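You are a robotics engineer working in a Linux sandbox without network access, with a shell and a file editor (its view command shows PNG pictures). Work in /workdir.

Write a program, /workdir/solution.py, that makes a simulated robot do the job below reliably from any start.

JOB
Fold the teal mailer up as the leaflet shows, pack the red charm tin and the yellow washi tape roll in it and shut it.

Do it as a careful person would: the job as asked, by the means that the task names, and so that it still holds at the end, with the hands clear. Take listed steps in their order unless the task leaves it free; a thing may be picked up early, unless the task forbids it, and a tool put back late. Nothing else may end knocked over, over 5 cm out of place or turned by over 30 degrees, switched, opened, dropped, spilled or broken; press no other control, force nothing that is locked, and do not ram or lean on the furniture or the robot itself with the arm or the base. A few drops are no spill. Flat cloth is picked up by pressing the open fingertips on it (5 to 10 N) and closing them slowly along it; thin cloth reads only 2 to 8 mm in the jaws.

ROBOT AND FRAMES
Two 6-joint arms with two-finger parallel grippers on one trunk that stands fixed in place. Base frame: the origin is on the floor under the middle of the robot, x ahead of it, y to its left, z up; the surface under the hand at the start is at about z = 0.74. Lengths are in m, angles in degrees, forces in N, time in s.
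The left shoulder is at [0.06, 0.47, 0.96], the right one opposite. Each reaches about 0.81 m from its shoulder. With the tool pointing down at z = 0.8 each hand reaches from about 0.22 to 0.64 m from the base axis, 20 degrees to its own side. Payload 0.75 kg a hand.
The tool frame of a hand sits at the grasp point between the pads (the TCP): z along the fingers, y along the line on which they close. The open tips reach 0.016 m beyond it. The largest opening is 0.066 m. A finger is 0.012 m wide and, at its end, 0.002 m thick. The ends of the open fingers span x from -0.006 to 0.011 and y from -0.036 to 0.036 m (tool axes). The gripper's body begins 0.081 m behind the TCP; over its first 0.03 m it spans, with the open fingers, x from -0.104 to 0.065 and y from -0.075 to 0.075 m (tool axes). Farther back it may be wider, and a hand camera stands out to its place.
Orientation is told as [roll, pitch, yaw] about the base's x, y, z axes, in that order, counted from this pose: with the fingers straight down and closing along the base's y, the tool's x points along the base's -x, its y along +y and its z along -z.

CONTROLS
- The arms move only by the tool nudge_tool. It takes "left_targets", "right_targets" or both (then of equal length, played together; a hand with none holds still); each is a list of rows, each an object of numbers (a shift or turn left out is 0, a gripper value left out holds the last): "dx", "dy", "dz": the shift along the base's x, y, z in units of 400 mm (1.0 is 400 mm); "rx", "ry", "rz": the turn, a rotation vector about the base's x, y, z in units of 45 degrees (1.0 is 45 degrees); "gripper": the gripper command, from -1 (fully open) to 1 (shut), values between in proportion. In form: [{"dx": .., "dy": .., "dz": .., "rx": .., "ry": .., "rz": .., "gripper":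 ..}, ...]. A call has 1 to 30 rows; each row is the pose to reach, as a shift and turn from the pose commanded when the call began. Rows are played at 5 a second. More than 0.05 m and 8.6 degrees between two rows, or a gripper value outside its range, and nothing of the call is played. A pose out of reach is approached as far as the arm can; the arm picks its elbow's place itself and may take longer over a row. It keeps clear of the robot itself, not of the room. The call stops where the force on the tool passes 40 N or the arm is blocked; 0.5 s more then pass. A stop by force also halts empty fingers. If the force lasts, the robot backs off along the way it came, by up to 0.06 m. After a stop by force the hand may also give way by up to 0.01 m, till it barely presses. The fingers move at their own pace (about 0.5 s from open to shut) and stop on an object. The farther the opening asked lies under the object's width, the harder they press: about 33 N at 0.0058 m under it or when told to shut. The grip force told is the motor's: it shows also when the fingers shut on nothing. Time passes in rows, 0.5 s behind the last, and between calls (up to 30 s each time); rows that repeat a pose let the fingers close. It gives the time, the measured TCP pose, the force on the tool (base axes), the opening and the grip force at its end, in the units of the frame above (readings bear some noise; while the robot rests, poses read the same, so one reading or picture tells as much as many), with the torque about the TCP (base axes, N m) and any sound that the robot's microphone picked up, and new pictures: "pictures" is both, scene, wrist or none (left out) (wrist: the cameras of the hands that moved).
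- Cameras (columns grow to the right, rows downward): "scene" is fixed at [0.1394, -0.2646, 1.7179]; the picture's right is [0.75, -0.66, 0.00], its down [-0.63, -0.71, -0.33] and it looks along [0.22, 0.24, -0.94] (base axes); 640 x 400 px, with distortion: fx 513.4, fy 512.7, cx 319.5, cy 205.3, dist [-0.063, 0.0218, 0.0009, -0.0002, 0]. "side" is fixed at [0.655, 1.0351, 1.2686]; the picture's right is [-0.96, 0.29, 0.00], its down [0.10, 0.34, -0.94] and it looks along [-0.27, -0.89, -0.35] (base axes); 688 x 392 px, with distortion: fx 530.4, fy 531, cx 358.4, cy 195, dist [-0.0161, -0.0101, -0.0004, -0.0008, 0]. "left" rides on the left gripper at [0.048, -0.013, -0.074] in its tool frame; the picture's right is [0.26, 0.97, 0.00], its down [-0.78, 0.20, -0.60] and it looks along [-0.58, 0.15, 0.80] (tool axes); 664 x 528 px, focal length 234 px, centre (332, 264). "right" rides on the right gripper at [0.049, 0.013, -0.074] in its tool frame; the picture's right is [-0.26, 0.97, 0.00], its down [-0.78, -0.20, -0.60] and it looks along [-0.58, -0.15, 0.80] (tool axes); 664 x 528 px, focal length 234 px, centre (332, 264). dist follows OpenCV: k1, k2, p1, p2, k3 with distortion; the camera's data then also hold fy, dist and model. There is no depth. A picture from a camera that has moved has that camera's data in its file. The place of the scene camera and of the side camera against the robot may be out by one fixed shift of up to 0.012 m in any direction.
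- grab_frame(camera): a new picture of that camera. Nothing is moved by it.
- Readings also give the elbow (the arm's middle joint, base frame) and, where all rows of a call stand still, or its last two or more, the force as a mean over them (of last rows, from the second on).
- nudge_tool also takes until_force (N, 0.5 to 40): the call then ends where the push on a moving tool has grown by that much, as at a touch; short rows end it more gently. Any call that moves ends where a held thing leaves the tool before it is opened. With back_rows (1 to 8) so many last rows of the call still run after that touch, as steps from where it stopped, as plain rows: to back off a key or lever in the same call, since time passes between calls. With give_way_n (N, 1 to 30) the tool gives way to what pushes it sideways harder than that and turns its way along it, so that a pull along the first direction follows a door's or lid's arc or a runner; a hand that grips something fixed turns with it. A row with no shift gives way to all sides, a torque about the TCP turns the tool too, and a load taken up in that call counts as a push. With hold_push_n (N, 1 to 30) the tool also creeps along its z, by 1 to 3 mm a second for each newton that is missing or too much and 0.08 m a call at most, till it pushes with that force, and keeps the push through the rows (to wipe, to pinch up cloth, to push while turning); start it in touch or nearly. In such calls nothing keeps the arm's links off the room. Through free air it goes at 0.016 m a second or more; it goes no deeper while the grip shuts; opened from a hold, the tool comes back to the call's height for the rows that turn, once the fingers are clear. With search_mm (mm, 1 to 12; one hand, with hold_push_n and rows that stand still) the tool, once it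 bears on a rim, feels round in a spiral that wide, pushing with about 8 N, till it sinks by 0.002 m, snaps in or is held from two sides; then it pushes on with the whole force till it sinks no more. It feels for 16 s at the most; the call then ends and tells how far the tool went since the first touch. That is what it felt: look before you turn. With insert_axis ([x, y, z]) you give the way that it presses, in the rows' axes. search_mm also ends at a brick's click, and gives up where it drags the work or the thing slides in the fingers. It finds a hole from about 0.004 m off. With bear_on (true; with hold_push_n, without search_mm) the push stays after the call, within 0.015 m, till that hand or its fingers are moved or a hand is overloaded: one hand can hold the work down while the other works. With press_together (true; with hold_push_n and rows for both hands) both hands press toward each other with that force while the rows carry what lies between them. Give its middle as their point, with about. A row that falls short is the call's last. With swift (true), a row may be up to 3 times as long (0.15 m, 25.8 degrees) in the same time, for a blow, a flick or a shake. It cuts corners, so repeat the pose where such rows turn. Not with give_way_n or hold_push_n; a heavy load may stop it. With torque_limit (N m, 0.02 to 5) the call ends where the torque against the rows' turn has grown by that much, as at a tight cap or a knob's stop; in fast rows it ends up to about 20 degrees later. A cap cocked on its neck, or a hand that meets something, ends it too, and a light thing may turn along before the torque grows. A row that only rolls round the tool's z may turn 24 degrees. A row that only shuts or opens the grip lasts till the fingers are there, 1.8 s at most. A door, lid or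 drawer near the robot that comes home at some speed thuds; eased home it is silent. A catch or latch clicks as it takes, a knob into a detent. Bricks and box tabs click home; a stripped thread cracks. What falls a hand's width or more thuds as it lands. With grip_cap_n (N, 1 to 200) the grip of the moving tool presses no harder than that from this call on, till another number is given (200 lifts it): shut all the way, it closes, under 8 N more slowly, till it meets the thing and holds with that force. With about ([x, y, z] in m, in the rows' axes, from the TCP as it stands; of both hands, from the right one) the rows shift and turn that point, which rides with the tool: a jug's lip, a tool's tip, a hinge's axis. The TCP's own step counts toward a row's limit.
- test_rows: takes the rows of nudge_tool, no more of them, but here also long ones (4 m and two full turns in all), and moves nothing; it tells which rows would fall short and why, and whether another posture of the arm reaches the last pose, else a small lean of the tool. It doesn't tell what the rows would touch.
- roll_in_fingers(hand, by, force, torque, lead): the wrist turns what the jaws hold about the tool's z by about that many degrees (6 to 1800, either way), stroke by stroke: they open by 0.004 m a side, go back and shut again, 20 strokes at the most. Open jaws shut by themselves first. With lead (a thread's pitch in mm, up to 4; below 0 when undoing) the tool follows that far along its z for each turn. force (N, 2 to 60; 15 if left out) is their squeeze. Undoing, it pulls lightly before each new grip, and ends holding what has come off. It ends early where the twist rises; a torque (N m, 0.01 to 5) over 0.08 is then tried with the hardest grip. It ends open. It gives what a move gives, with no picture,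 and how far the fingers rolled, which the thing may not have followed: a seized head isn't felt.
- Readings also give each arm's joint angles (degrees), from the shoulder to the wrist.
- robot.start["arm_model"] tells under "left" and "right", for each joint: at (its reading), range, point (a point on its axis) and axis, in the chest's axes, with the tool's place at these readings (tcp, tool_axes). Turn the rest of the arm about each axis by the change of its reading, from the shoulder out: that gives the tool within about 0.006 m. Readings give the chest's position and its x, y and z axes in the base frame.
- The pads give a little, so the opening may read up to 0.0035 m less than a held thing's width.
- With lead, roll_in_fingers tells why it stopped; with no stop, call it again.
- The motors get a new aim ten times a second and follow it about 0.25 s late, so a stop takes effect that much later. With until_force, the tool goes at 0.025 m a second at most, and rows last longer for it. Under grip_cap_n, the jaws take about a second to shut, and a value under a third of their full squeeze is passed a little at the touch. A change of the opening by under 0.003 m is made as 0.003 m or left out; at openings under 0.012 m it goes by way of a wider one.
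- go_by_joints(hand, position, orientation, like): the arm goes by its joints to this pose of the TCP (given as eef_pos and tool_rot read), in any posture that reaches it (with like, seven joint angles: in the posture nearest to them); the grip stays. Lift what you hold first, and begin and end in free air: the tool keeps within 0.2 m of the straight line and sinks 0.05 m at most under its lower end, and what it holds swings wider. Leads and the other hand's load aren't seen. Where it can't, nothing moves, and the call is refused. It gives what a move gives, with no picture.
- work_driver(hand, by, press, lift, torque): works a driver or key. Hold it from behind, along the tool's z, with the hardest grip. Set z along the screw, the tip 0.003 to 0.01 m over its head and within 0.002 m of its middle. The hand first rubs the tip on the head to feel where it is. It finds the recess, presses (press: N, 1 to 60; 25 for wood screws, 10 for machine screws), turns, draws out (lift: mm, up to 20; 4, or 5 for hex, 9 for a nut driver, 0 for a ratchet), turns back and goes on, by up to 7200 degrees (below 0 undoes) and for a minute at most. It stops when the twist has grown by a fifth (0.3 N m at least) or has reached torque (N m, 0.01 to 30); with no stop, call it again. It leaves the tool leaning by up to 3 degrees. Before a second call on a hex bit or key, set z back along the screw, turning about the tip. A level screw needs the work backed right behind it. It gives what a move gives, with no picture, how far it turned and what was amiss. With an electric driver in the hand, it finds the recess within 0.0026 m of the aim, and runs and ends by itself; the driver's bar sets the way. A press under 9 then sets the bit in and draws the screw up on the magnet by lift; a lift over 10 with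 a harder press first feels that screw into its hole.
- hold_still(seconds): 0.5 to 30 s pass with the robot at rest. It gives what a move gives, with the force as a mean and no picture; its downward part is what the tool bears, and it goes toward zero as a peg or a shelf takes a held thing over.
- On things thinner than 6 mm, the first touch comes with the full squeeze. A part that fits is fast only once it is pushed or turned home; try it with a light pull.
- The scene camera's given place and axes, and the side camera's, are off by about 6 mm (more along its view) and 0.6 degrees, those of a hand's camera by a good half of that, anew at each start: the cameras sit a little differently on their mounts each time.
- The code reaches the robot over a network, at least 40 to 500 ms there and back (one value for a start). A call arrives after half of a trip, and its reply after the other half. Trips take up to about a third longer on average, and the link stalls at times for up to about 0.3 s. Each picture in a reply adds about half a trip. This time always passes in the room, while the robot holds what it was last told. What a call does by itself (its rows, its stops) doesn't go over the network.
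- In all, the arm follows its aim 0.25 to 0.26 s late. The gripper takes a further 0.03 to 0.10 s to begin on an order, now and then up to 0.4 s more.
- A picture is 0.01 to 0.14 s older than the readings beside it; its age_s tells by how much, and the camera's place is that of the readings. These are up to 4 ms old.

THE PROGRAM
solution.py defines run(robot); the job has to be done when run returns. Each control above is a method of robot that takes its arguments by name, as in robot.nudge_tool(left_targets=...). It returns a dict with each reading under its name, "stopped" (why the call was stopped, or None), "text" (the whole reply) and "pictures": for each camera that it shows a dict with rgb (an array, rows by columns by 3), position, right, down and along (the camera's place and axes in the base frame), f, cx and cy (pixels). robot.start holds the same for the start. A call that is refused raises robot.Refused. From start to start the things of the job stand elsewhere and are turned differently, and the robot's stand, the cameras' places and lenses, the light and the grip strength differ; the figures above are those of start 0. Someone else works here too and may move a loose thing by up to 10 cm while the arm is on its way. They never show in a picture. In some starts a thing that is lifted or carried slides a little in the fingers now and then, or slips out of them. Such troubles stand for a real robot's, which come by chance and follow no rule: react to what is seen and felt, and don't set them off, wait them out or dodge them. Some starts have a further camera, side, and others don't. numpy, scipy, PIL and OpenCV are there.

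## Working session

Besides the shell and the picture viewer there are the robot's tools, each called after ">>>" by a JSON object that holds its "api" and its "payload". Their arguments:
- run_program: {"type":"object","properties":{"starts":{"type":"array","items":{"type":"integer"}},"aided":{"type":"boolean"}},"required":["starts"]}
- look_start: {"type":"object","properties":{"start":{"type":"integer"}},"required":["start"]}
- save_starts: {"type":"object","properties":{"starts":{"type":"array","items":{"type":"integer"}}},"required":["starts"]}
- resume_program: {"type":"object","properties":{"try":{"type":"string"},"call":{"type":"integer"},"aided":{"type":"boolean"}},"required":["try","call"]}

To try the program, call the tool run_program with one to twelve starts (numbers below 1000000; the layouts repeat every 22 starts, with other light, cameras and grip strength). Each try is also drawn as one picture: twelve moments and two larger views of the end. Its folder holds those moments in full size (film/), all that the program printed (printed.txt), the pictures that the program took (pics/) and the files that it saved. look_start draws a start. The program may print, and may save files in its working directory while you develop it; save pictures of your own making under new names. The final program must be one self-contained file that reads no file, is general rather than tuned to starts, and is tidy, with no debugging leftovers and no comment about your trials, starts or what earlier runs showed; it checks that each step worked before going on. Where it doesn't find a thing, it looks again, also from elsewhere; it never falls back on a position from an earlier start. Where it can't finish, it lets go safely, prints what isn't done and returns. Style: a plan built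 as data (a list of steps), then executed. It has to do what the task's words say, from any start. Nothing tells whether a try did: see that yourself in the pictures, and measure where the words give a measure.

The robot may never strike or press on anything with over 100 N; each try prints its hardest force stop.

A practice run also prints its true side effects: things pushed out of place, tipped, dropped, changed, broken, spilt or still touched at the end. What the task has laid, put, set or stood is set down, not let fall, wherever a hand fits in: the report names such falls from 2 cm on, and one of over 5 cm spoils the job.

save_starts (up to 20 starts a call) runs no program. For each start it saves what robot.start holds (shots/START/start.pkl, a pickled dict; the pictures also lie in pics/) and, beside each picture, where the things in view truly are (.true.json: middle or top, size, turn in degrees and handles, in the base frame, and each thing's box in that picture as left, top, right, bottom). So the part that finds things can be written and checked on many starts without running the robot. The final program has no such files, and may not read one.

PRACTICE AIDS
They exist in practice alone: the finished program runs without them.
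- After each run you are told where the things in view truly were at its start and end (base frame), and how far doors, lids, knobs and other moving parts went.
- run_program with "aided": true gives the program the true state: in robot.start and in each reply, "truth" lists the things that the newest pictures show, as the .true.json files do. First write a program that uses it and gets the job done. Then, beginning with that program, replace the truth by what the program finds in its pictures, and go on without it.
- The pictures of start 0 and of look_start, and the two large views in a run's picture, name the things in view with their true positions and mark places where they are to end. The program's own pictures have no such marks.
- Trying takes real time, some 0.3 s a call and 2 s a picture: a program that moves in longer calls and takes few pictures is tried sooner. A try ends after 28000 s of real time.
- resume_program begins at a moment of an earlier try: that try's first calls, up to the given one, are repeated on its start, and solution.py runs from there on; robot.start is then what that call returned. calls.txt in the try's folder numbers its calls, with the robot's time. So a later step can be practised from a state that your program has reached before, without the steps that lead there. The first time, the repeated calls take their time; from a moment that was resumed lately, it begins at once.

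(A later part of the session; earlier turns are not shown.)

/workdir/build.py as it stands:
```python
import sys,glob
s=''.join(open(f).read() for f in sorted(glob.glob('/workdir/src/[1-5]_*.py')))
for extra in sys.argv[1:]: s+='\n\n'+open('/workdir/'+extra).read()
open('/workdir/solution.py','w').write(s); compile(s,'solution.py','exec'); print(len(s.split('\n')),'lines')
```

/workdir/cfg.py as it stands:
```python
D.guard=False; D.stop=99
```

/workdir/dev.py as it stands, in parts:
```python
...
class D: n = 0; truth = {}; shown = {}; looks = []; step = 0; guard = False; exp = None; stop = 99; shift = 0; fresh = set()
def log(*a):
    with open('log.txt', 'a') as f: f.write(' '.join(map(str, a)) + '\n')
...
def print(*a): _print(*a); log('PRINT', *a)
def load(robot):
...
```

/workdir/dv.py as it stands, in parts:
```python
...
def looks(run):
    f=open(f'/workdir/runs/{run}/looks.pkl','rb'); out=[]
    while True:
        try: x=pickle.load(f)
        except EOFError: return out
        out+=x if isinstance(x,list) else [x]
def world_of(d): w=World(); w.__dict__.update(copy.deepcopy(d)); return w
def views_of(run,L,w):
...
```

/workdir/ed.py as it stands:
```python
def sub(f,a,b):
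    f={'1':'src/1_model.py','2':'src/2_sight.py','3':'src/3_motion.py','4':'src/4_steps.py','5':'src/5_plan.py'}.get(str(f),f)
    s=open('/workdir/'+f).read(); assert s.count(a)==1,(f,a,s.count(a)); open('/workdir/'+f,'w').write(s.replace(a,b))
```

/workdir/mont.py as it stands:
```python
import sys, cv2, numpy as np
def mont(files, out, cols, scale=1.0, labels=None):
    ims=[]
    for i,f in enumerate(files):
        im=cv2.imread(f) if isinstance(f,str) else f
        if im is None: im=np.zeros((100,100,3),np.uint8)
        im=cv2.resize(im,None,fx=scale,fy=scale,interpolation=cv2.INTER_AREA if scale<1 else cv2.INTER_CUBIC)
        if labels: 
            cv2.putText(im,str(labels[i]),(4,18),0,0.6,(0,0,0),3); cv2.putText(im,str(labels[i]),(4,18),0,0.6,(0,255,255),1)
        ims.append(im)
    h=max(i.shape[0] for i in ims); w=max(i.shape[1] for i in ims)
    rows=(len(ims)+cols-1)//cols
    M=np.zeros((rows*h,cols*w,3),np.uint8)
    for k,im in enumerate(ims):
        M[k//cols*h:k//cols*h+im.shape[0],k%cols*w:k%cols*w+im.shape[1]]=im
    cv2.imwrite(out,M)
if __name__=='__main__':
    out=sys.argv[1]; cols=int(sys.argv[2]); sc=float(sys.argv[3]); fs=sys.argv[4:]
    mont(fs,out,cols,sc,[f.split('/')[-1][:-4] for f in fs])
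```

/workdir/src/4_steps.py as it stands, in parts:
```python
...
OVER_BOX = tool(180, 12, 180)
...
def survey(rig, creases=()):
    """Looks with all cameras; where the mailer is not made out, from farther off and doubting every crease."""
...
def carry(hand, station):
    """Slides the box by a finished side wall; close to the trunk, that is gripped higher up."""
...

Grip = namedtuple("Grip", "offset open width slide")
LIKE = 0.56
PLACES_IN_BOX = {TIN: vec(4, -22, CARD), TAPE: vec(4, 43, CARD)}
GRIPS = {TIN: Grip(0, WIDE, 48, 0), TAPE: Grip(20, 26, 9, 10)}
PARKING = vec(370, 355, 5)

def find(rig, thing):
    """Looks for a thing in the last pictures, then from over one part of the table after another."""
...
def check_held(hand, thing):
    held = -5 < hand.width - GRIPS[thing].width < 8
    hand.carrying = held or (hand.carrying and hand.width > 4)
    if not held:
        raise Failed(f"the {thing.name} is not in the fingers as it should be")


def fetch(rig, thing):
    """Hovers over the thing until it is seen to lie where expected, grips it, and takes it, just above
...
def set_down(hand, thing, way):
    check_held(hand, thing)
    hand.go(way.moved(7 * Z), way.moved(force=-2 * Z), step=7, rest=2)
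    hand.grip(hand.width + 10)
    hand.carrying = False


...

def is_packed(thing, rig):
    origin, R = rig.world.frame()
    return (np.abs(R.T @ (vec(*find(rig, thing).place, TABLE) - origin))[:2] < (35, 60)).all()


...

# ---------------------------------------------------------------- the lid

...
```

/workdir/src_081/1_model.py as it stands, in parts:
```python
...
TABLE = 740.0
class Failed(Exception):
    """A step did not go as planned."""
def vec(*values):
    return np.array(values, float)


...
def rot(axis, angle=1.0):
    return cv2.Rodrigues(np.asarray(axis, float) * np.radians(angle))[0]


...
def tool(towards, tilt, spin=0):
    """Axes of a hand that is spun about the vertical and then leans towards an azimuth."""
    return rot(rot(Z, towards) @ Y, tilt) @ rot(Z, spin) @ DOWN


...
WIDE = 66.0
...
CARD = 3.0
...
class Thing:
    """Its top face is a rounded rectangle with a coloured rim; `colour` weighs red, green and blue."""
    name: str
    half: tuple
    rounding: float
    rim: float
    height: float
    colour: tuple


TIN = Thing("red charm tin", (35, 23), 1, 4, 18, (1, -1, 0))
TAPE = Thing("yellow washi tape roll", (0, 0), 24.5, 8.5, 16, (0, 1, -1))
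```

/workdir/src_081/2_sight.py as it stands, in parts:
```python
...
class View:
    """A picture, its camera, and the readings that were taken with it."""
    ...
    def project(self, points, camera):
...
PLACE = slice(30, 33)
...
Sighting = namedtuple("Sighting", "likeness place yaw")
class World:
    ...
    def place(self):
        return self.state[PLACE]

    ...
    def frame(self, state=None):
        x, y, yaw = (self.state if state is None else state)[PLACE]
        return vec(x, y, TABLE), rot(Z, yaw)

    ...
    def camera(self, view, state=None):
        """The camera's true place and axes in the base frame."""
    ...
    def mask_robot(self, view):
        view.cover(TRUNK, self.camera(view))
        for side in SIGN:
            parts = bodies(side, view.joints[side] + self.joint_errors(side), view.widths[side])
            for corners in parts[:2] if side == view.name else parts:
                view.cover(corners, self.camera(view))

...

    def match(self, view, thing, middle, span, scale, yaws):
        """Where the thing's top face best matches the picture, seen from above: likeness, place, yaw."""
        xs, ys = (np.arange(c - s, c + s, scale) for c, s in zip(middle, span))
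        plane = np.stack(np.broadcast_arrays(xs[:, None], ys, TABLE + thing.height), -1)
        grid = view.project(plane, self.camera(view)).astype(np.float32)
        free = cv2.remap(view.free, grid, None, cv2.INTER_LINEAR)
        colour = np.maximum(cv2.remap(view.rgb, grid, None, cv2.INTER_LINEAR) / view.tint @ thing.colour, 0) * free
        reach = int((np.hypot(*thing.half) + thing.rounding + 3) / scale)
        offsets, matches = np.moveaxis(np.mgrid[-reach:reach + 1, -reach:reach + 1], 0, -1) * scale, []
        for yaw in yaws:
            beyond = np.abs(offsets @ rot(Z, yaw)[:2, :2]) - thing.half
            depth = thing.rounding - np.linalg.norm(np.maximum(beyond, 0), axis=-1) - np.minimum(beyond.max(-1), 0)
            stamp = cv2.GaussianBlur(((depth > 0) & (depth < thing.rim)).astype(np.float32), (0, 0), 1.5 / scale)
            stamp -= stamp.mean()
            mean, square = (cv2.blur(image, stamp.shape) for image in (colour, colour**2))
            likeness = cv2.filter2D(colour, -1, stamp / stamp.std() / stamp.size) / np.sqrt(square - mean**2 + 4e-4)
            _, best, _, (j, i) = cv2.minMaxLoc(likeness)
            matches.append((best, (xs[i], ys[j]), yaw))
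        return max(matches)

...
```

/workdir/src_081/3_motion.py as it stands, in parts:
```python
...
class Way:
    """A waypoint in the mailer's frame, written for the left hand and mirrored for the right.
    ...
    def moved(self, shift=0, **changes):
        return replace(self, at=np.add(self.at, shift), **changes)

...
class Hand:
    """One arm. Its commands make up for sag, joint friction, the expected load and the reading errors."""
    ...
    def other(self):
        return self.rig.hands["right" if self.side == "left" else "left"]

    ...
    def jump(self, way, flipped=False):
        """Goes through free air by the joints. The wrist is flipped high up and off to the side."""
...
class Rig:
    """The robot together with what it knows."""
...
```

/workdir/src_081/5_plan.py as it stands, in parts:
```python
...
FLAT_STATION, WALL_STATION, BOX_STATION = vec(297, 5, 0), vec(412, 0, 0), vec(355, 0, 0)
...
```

```bash
cd /workdir; cat > e52.py <<'EOF'
from ed import sub
sub(1,'''    """Its top face is a rounded rectangle with a coloured rim; `colour` weighs red, green and blue."""
    name: str
    half: tuple
    rounding: float
    rim: float
    height: float
    colour: tuple


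TIN = Thing("red charm tin", (35, 23), 1, 4, 18, (1, -1, 0))
TAPE = Thing("yellow washi tape roll", (0, 0), 24.5, 8.5, 16, (0, 1, -1))
''','''    """Seen from above, a rounded rectangle. A face is the width of its rim and that rim's weights of red, green and blue."""
    name: str
    half: tuple
    rounding: float
    height: float
    top: tuple
    underside: tuple


TIN = Thing("red charm tin", (35, 23), 1, 18, (4, (1, -1, 0)), (25, (1, -0.6, 0)))
TAPE = Thing("yellow washi tape roll", (0, 0), 24.5, 16, (8.5, (0, 1, -1)), (8.5, (0, 1, -1)))
''')
s=open('src/2_sight.py').read(); i=s.index('    def match(self, view, thing')
open('src/2_sight.py','w').write(s[:i]+'''    def match(self, view, thing, face, middle, span, scale, yaws):
        """Where a face of the thing best matches the picture, seen from above."""
        (rim, weights), reach = face, int((np.hypot(*thing.half) + thing.rounding + 3) / scale)
        xs, ys = (c + scale * np.arange(-reach - s // scale, reach + s // scale + 1) for c, s in zip(middle, span))
        plane = np.stack(np.broadcast_arrays(xs[:, None], ys, TABLE + thing.height), -1)
        grid = view.project(plane, self.camera(view)).astype(np.float32)
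        free = cv2.remap(view.free, grid, None, cv2.INTER_LINEAR)
        colour = np.maximum(cv2.remap(view.rgb, grid, None, cv2.INTER_LINEAR) / view.tint @ weights, 0) * free
        offsets, matches = np.moveaxis(np.mgrid[-reach:reach + 1, -reach:reach + 1], 0, -1) * scale, []
        for yaw in yaws:
            beyond = np.abs(offsets @ rot(Z, yaw)[:2, :2]) - thing.half
            depth = thing.rounding - np.linalg.norm(np.maximum(beyond, 0), axis=-1) - np.minimum(beyond.max(-1), 0)
            stamp = cv2.GaussianBlur(((depth > 0) & (depth < rim)).astype(np.float32), (0, 0), 1.5 / scale)
            stamp -= stamp.mean()
            mean, square = (cv2.blur(image, stamp.shape) for image in (colour, colour**2))
            likeness = cv2.filter2D(colour, -1, stamp / stamp.std() / stamp.size) / np.sqrt(square - mean**2 + 4e-4)
            _, best, _, (j, i) = cv2.minMaxLoc(likeness[reach:-reach, reach:-reach])
            matches.append(Sighting(best, (xs[reach + i], ys[reach + j]), yaw))
        return max(matches)

    def spot(self, view, thing):
        """Seeks the thing's top all over the table, and its underside on the mailer's floor."""
        yaws, sightings = np.arange(-90, 90, 9) if any(thing.half) else [0], []
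        for face, middle, span in ((thing.top, (380, 0), (250, 590)), (thing.underside, self.place[:2], (32, 60))):
            rough = self.match(view, thing, face, middle, span, 2, yaws)
            sightings.append(self.match(view, thing, face, rough.place, (8, 8), 0.5, rough.yaw + np.arange(-6, 7, 1.5)))
        return max(sightings)
''')
EOF
python3 e52.py; cat > sb.py <<'EOF'
from dv import *
import sys
from multiprocessing import Pool
def one(run):
    out=[]
    for L in looks(run):
        if len(L['views'])<3 or L['step']>14: continue
        w=world_of(L['after'])
        for v in views_of(run,L,w):
            for th in (TIN,TAPE):
                t=np.array(L['truth'][th.name]['centre'][:2])*1000
                yaws=np.arange(-90, 90, 9) if any(th.half) else [0]
                for k,(face, middle, span) in enumerate(((th.top, (380, 0), (250, 590)), (th.underside, w.place[:2], (32, 60)))):
                    if k==0 and L['step'] not in (1,2,3,12,13,14): continue
                    r=w.match(v,th,face,middle,span,2,yaws); s=w.match(v,th,face,r.place,(8,8),0.5,r.yaw+np.arange(-6,7,1.5))
                    out.append((run,L['n'],L['step'],v.name,th.name[:3],k,s.likeness,np.linalg.norm(np.subtract(s.place,t))))
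    return out
runs=[d[5:] for d in sorted(glob.glob('runs/079_start*'))]+['083_start202']
R=sum(Pool(6).map(one,runs),[]); pickle.dump(R,open('v/sb.pkl','wb'))
for th in ('red','yel'):
  for k in (0,1):
    F=sorted([r for r in R if r[4]==th and r[5]==k and r[7]>25],key=lambda r:-r[6]); T=[r[6] for r in R if r[4]==th and r[5]==k and r[7]<=25]
    print(th,k,'true',len(T),np.round(np.percentile(T,[10,50,90]),2).tolist() if T else '','false',len(F),[(r[0][-3:],r[1],r[2],r[3],round(r[6],2),round(r[7])) for r in F[:6]])
EOF
nproc; time python3 sb.py
```

```text
2
red 0 true 108 [0.33, 0.5, 0.75] false 99 [('105', 471, 12, 'scene', 0.43, 928), ('105', 328, 12, 'scene', 0.4, 940), ('105', 383, 12, 'scene', 0.4, 945), ('105', 491, 13, 'scene', 0.4, 947), ('105', 395, 12, 'scene', 0.4, 947), ('105', 31, 1, 'scene', 0.4, 943)]
red 1 true 52 [0.53, 0.92, 0.98] false 530 [('109', 425, 14, 'right', 0.83, 56), ('106', 413, 14, 'right', 0.82, 57), ('107', 427, 14, 'right', 0.81, 57), ('101', 429, 14, 'right', 0.8, 57), ('108', 447, 14, 'right', 0.8, 57), ('103', 440, 14, 'right', 0.79, 61)]
yel 0 true 84 [0.34, 0.43, 0.87] false 123 [('106', 31, 1, 'scene', 0.41, 261), ('109', 56, 3, 'scene', 0.41, 202), ('106', 392, 13, 'scene', 0.4, 260), ('109', 31, 1, 'scene', 0.4, 256), ('109', 404, 13, 'scene', 0.4, 200), ('106', 365, 13, 'scene', 0.4, 261)]
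yel 1 true 24 [0.72, 0.81, 0.89] false 558 [('103', 440, 14, 'left', 0.27, 77), ('202', 427, 13, 'left', 0.26, 377), ('103', 419, 13, 'left', 0.25, 388), ('202', 459, 14, 'left', 0.25, 72), ('105', 537, 14, 'left', 0.25, 64), ('104', 429, 14, 'left', 0.25, 74)]
real	1m37.158s
user	3m6.942s
sys	0m4.073s
```

```bash
cd /workdir && python3 -c "
import pickle,numpy as np
R=pickle.load(open('v/sb.pkl','rb'))
F=sorted([r for r in R if r[4]=='red' and r[5]==1 and r[7]>25 and r[2]<14],key=lambda r:-r[6]); print([(r[0][-3:],r[1],r[2],r[3],round(r[6],2),round(r[7])) for r in F[:12]])
for k in (0,1): print(k,[(r[3][0],round(r[6],2),round(r[7])) for r in R if r[4]=='red' and r[5]==k and r[7]<=25 and r[2]==13 and r[6]>0.5])
"
cat > t5.py <<'EOF'
from dv import *
L=[l for l in looks('083_start202') if l['n']==427][0]; w=world_of(L['after']); v=L['views'][0]
w.state[PLACE]=357,61,0
im=cv2.imread('runs/081_start202/pics/453_scene.png')[:,:,::-1]
V=View('scene',{**v['read'],'pictures':{'scene':{**v['lens'],'rgb':im}}}); w.mask_robot(V); t=time.time(); print(w.spot(V,TIN),time.time()-t)
EOF
python3 t5.py
```

```text
[('103', 419, 13, 'right', 0.58, 28), ('105', 516, 13, 'right', 0.45, 26), ('102', 401, 13, 'right', 0.41, 28), ('109', 304, 11, 'right', 0.32, 345), ('105', 383, 12, 'right', 0.3, 462), ('106', 289, 11, 'right', 0.3, 339), ('105', 239, 9, 'left', 0.3, 433), ('109', 249, 10, 'right', 0.3, 339), ('109', 203, 8, 'right', 0.29, 340), ('109', 229, 9, 'right', 0.29, 345), ('105', 395, 12, 'right', 0.29, 415), ('105', 328, 12, 'right', 0.29, 416)]
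0 [('s', 0.8, 6), ('s', 0.51, 6), ('l', 0.58, 8), ('l', 0.54, 2), ('s', 0.6, 2), ('l', 0.54, 2), ('s', 0.58, 7), ('l', 0.65, 5), ('s', 0.67, 3), ('s', 0.64, 9), ('l', 0.64, 9), ('s', 0.82, 2), ('l', 0.55, 2), ('s', 0.59, 0), ('l', 0.56, 4), ('s', 0.59, 4), ('l', 0.56, 5), ('s', 0.69, 5), ('l', 0.58, 5), ('s', 0.68, 4), ('l', 0.58, 4)]
1 [('s', 0.98, 7), ('l', 0.91, 8), ('s', 0.98, 2), ('l', 0.91, 3), ('s', 0.97, 1), ('l', 0.91, 1), ('s', 0.98, 7), ('l', 0.95, 5), ('s', 0.95, 2), ('l', 0.89, 6), ('r', 0.53, 19), ('s', 0.98, 10), ('l', 0.87, 9), ('s', 0.98, 2), ('l', 0.92, 1), ('r', 0.55, 23), ('s', 0.97, 1), ('l', 0.92, 4), ('s', 0.98, 3), ('l', 0.88, 4), ('s', 0.98, 4), ('l', 0.93, 4), ('r', 0.57, 22), ('s', 0.98, 5), ('l', 0.93, 5), ('r', 0.51, 19)]
Sighting(likeness=0.9464901710774815, place=(np.float64(355.0), np.float64(27.0)), yaw=np.float64(0.0)) 0.5766289234161377
```

```bash
cd /workdir && cat > e53.py <<'EOF'
from ed import sub
sub(4,'''Grip = namedtuple("Grip", "offset open width slide")
LIKE = 0.56
PLACES_IN_BOX = {TIN: vec(4, -22, CARD), TAPE: vec(4, 43, CARD)}
GRIPS = {TIN: Grip(0, WIDE, 48, 0), TAPE: Grip(20, 26, 9, 10)}
''','''Grip = namedtuple("Grip", "offset open width slide poke press")
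LIKE = 0.56
PLACES_IN_BOX = {TIN: vec(4, -22, CARD), TAPE: vec(4, 33, CARD)}
GRIPS = {TIN: Grip(0, WIDE, 48, 0, TIN.height, 5), TAPE: Grip(20, 26, 9, 10, 6, 0)}
''')
s=open('src/4_steps.py').read(); i=s.index('def is_packed'); j=s.index('# ---------------------------------------------------------------- the lid')
open('src/4_steps.py','w').write(s[:i]+'''def put_in(rig, thing):
    """Lowers the thing where the fingers have room, with an eye on the box all the way, and slides it out of the wings' way."""
    hand, box, grip = fetch(rig, thing), rig.world.place.copy(), GRIPS[thing]
    home = Way(hand.mirror @ PLACES_IN_BOX[thing] + vec(0, -grip.offset, 5.5), OVER_BOX)
    way, beside = home.moved(grip.slide * hand.mirror @ Y), replace(home, at=vec(-8, 160, 15))
    for leg in ([beside], [beside.moved(62 * Z), way.moved((-8, 0, 69))], [way.moved((-5, 0, 46))], [way.moved(15 * Z)], [way.moved(7 * Z)]):
        rig.look("scene", hand.other.side, slip=2)
        if np.abs(rig.world.place - box).max() > 12:
            raise Failed("the mailer has been moved")
        hand.go(*leg, step=25, rest=0)
        check_held(hand, thing)
    set_down(hand, thing, home)
    leave_box(hand, home)


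def leave_box(hand, way):
    hand.go(way.moved((-5, 0, 30)), way.moved((-18, 0, 85)), replace(way, at=vec(-26, max(way.at[1], 190), 103)), step=15, rest=0)


def slide(rig, thing, start, goal):
    """Draws a thing along with the shut fingers on its top or in its hole."""
    hand, grip = rig.hands["left" if goal[1] > 0 else "right"], GRIPS[thing]
    heading = hand.mirror @ (goal - start) / np.linalg.norm(goal - start)
    start, goal = (Way(hand.mirror @ at + 6 * heading + grip.poke * Z, tool(180, 12 + 0.4 * np.clip(at[0], -25, 25), 180), 0) for at in (start, goal))
    hand.jump(replace(start, at=vec(-26, 190, 103)))
    hand.go(start.moved((-15, 0, 85 - grip.poke)), start.moved(8 * Z), step=15, rest=0)
    hand.go(start.moved(force=-grip.press * Z), goal.moved(force=grip.press * (0.4 * heading - Z)), step=4, rest=2)
    leave_box(hand, goal)


def place_by_mailer(thing, rig):
    origin, R = rig.world.frame()
    return R.T @ (vec(*find(rig, thing).place, TABLE) - origin)


def is_packed(thing, rig):
    return (np.abs(place_by_mailer(thing, rig) - PLACES_IN_BOX[thing])[:2] < (28, 12)).all()


def pack(thing, rig):
    """A thing that has dropped into the box is slid to its place, one close beside it to where the jaws fit round it."""
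    at = place_by_mailer(thing, rig)
    if (np.abs(at[:2]) < (50, 80)).all():
        slide(rig, thing, at + CARD * Z, PLACES_IN_BOX[thing])
    elif abs(at[1]) < 170:
        slide(rig, thing, at, vec(at[0], np.copysign(210, at[1]), 0))
    else:
        put_in(rig, thing)


'''+s[j:])
EOF
python3 e53.py; cat > x4.py <<'EOF'
def exp(rig):
    SC = eval(open('/workdir/scen.txt').read())
    D.step, D.stop = 13, SC.get('stop', 15)
    st = dict(looks=0, done=set())
    _put, _lk, _go = put_in, Rig.look, Hand.go
    def put(rig, thing):
        sc = SC.get(thing.name[:3]); k = st.setdefault(thing.name, 0); st[thing.name] += 1
        if not sc or k >= len(sc): return _put(rig, thing)
        kind, arg = sc[k][0], sc[k][1:]
        try:
            if kind == 'move':
                carry(rig.hands['right' if arg[0][1] < 0 else 'left'], BOX_STATION + arg[0]); survey(rig); find(rig, thing)
                _f = fetch
                def f(rig, thing):
                    h = _f(rig, thing); rig.world.state[PLACE] = BOX_STATION; return h
                globals()['fetch'] = f; st['looks'] = arg[1]
                def look(self, *a, **k):
                    if st['looks'] > 0: st['looks'] -= 1; log('   (look skipped)'); return
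                    _lk(self, *a, **k)
                Rig.look = look
                try: _put(rig, thing)
                finally: globals()['fetch'] = _f
            if kind == 'slip':
                def go(self, *ways, **pace):
                    if len(ways) == 2 and ways[0].at[2] == 77:
                        at = replace(ways[1], at=vec(arg[1] if len(arg) > 1 else -6, arg[0] - GRIPS[thing].offset, 77))
                        _go(self, ways[0], at, step=25, rest=0); w = self.width
                        _go(self, at.moved(gap=w + 8), rest=3); _go(self, at.moved(30 * Z), rest=2); _go(self, at.moved(30 * Z, gap=0), rest=3); log('   (slipped)')
                        return _go(self, ways[1], **pace)
                    _go(self, *ways, **pace)
                Hand.go = go
                _put(rig, thing)
        finally: Rig.look, Hand.go = _lk, _go
    globals()['put_in'] = put
    return True
D.exp = exp
EOF
echo "083_start202/state391.pkl" >> resume.txt
echo "{'red':[('move',(0,60,0),3),('slip',52)],'yel':[('move',(-90,0,0),1),('slip',52)],'stop':99}" > scen.txt
python3 build.py dev.py cfg.py && python3 smoke.py 1 2>&1 | tail -3; python3 dry.py 0 13 15; python3 build.py dev.py cfg.py x4.py
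```

```text
1641 lines
raise the front wall: the front would not come off the table
roll the left side wall in: the left inner would not come off the table
finished
13 pack the red charm tin 66
14 pack the yellow washi tape roll 43
120.94391344941965
1679 lines
```

>>> {"api": "resume_program", "payload": {"try": "083_start202", "call": 391, "aided": true}}

```text
start 202: the program ran to its end; ended at 936 s after 139 calls; force stops 1, the hardest at 40 N; side effects: none; picture: runs/084_start202/film.png
truly, at the start (base frame, m): teal mailer middle [0.344, 0.051, 0.741], turned -91.0 degrees; red charm tin middle [0.48, -0.298, 0.749], turned -87.0 degrees; teal mailer inside top [0.348, 0.051, 0.743], turned -91.0 degrees; yellow washi tape roll middle [0.433, 0.339, 0.748], turned -84.0 degrees; teal mailer right wall top middle [0.342, -0.1, 0.741], turned to 0.0 degrees (shut 90.0, open 0.0); teal mailer right outer wall middle [0.343, -0.067, 0.741], turned to -0.0 degrees (shut 90.0, open 0.0); teal mailer right inner wall middle [0.342, -0.132, 0.741], turned to 0.0 degrees (shut 90.0, open 0.0); teal mailer right front ear middle [0.258, -0.058, 0.741], turned to -0.0 degrees (shut 90.0, open 0.0); teal mailer right back ear middle [0.427, -0.06, 0.741], turned to 0.0 degrees (shut 90.0, open 0.0); teal mailer left outer wall middle [0.345, 0.169, 0.741], turned to -0.0 degrees (shut 90.0, open 0.0); teal mailer left wall top middle [0.345, 0.202, 0.741], turned to 0.0 degrees (shut 90.0, open 0.0); teal mailer left back ear middle [0.43, 0.16, 0.741], turned to 0.0 degrees (shut 90.0, open 0.0); teal mailer left inner wall middle [0.346, 0.234, 0.741], turned to 0.0 degrees (shut 90.0, open 0.0); teal mailer left front ear middle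 [0.26, 0.162, 0.741], turned to -0.0 degrees (shut 90.0, open 0.0); teal mailer back wall middle [0.43, 0.05, 0.741], turned to -0.0 degrees (shut 90.0, open 0.0); teal mailer front wall middle [0.258, 0.052, 0.741], turned to 0.0 degrees (shut 90.0, open 0.0)
truly, at the end (base frame, m): teal mailer middle [0.501, 0.065, 0.741], turned -137.0 degrees; red charm tin middle [0.37, -0.358, 0.749], turned -5.0 degrees; teal mailer inside top [0.504, 0.063, 0.743], turned -137.0 degrees; yellow washi tape roll middle [0.433, 0.339, 0.748], turned -84.0 degrees; teal mailer front wall middle [0.458, 0.112, 0.77], turned to 76.8 degrees (shut 90.0, open 0.0); teal mailer left front ear middle [0.538, 0.153, 0.775], turned to 86.7 degrees (shut 90.0, open 0.0); teal mailer right lid wing middle [0.482, -0.059, 0.854], turned to 0.0 degrees (shut 90.0, open 0.0); teal mailer right front ear middle [0.41, 0.033, 0.775], turned to 81.7 degrees (shut 90.0, open 0.0); teal mailer right wall top middle [0.408, -0.021, 0.79], turned to 33.9 degrees (shut 90.0, open 0.0); teal mailer left outer wall middle [0.587, 0.146, 0.742], turned to 0.0 degrees (shut 90.0, open 0.0); teal mailer right inner wall middle [0.421, -0.009, 0.815], turned to 46.3 degrees (shut 90.0, open 0.0); napkin middle [0.6, -0.503, 0.76], its own corners [[0.591, -0.415, 0.741], [0.577, -0.485, 0.746], [0.59, -0.607, 0.741], [0.681, -0.444, 0.741]], 24% lying open; teal mailer left wall top middle [0.611, 0.168, 0.742], turned to -0.0 degrees (shut 90.0, open 0.0); teal mailer right back ear middle [0.462, -0.022, 0.774], turned to 83.9 degrees (shut 90.0, open 0.0); teal mailer right outer wall middle [0.422, -0.008, 0.764], turned to 49.4 degrees (shut 90.0, open 0.0); teal mailer left inner wall middle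 [0.635, 0.191, 0.742], turned to -0.0 degrees (shut 90.0, open 0.0)
truly, parts that move: teal mailer right wall top turns from 90 (shut) to 0 (open) degrees: 0 at the start, -0.5 to 64.1 on the way, 33.9 at the end; teal mailer right outer wall turns from 90 (shut) to 0 (open) degrees: -0 at the start, -0.1 to 102.4 on the way, 49.4 at the end; teal mailer right inner wall turns from 90 (shut) to 0 (open) degrees: 0 at the start, 0 to 83.1 on the way, 46.3 at the end; teal mailer right front ear turns from 90 (shut) to 0 (open) degrees: -0 at the start, -0 to 159.5 on the way, 81.7 at the end; teal mailer right back ear turns from 90 (shut) to 0 (open) degrees: 0 at the start, -21.7 to 150 on the way, 83.9 at the end; teal mailer left outer wall turns from 90 (shut) to 0 (open) degrees: -0 at the start, -0.1 to 0.3 on the way, 0 at the end; teal mailer left wall top turns from 90 (shut) to 0 (open) degrees: 0 at the start, -0.6 to 0.4 on the way, -0 at the end; teal mailer left back ear turns from 90 (shut) to 0 (open) degrees: 0 at the start, -20.1 to 142.1 on the way, 81 at the end
pack the red charm tin: right hand out of reach, approached as far as the arm can: row 11 (row 11: joint 2 at its end (1 is at the shoulder); short by 0.012 m and 0.0 degrees)
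pack the red charm tin: right hand out of reach, approached as far as the arm can: row 11 (row 11: joint 2 at its end (1 is at the shoulder); short by 0.011 m and 0.0 degrees)
pack the red charm tin: the mailer cannot be made out
pack the red charm tin: the mailer cannot be made out
Not done: pack the red charm tin
```

```bash
cd /workdir
python3 - <<'EOF'
s=open('x4.py').read()
s=s.replace("SC = eval(open('/workdir/scen.txt').read())\n    D.step, D.stop = 13, SC.get('stop', 15)","SC = eval(open('/workdir/scen.txt').read())[int(os.getcwd().split('_start')[-1])]")
open('x4.py','w').write(s)
open('scen.txt','w').write(repr({
120:{'red':[('move',(0,60,0),3),('slip',52)],'yel':[('move',(-90,0,0),1),('slip',52)]},
121:{'red':[('slip',85)],'yel':[('slip',85)]},
122:{'red':[('slip',118)],'yel':[('slip',118)]},
123:{'red':[('move',(90,20,0),2)],'yel':[('move',(0,-50,0),3)]},
124:{'red':[('slip',22)],'yel':[('slip',43)]},
125:{'red':[('slip',65)],'yel':[('slip',70)]}}))
EOF
python3 build.py dev.py cfg.py x4.py
```

```text
1678 lines
```

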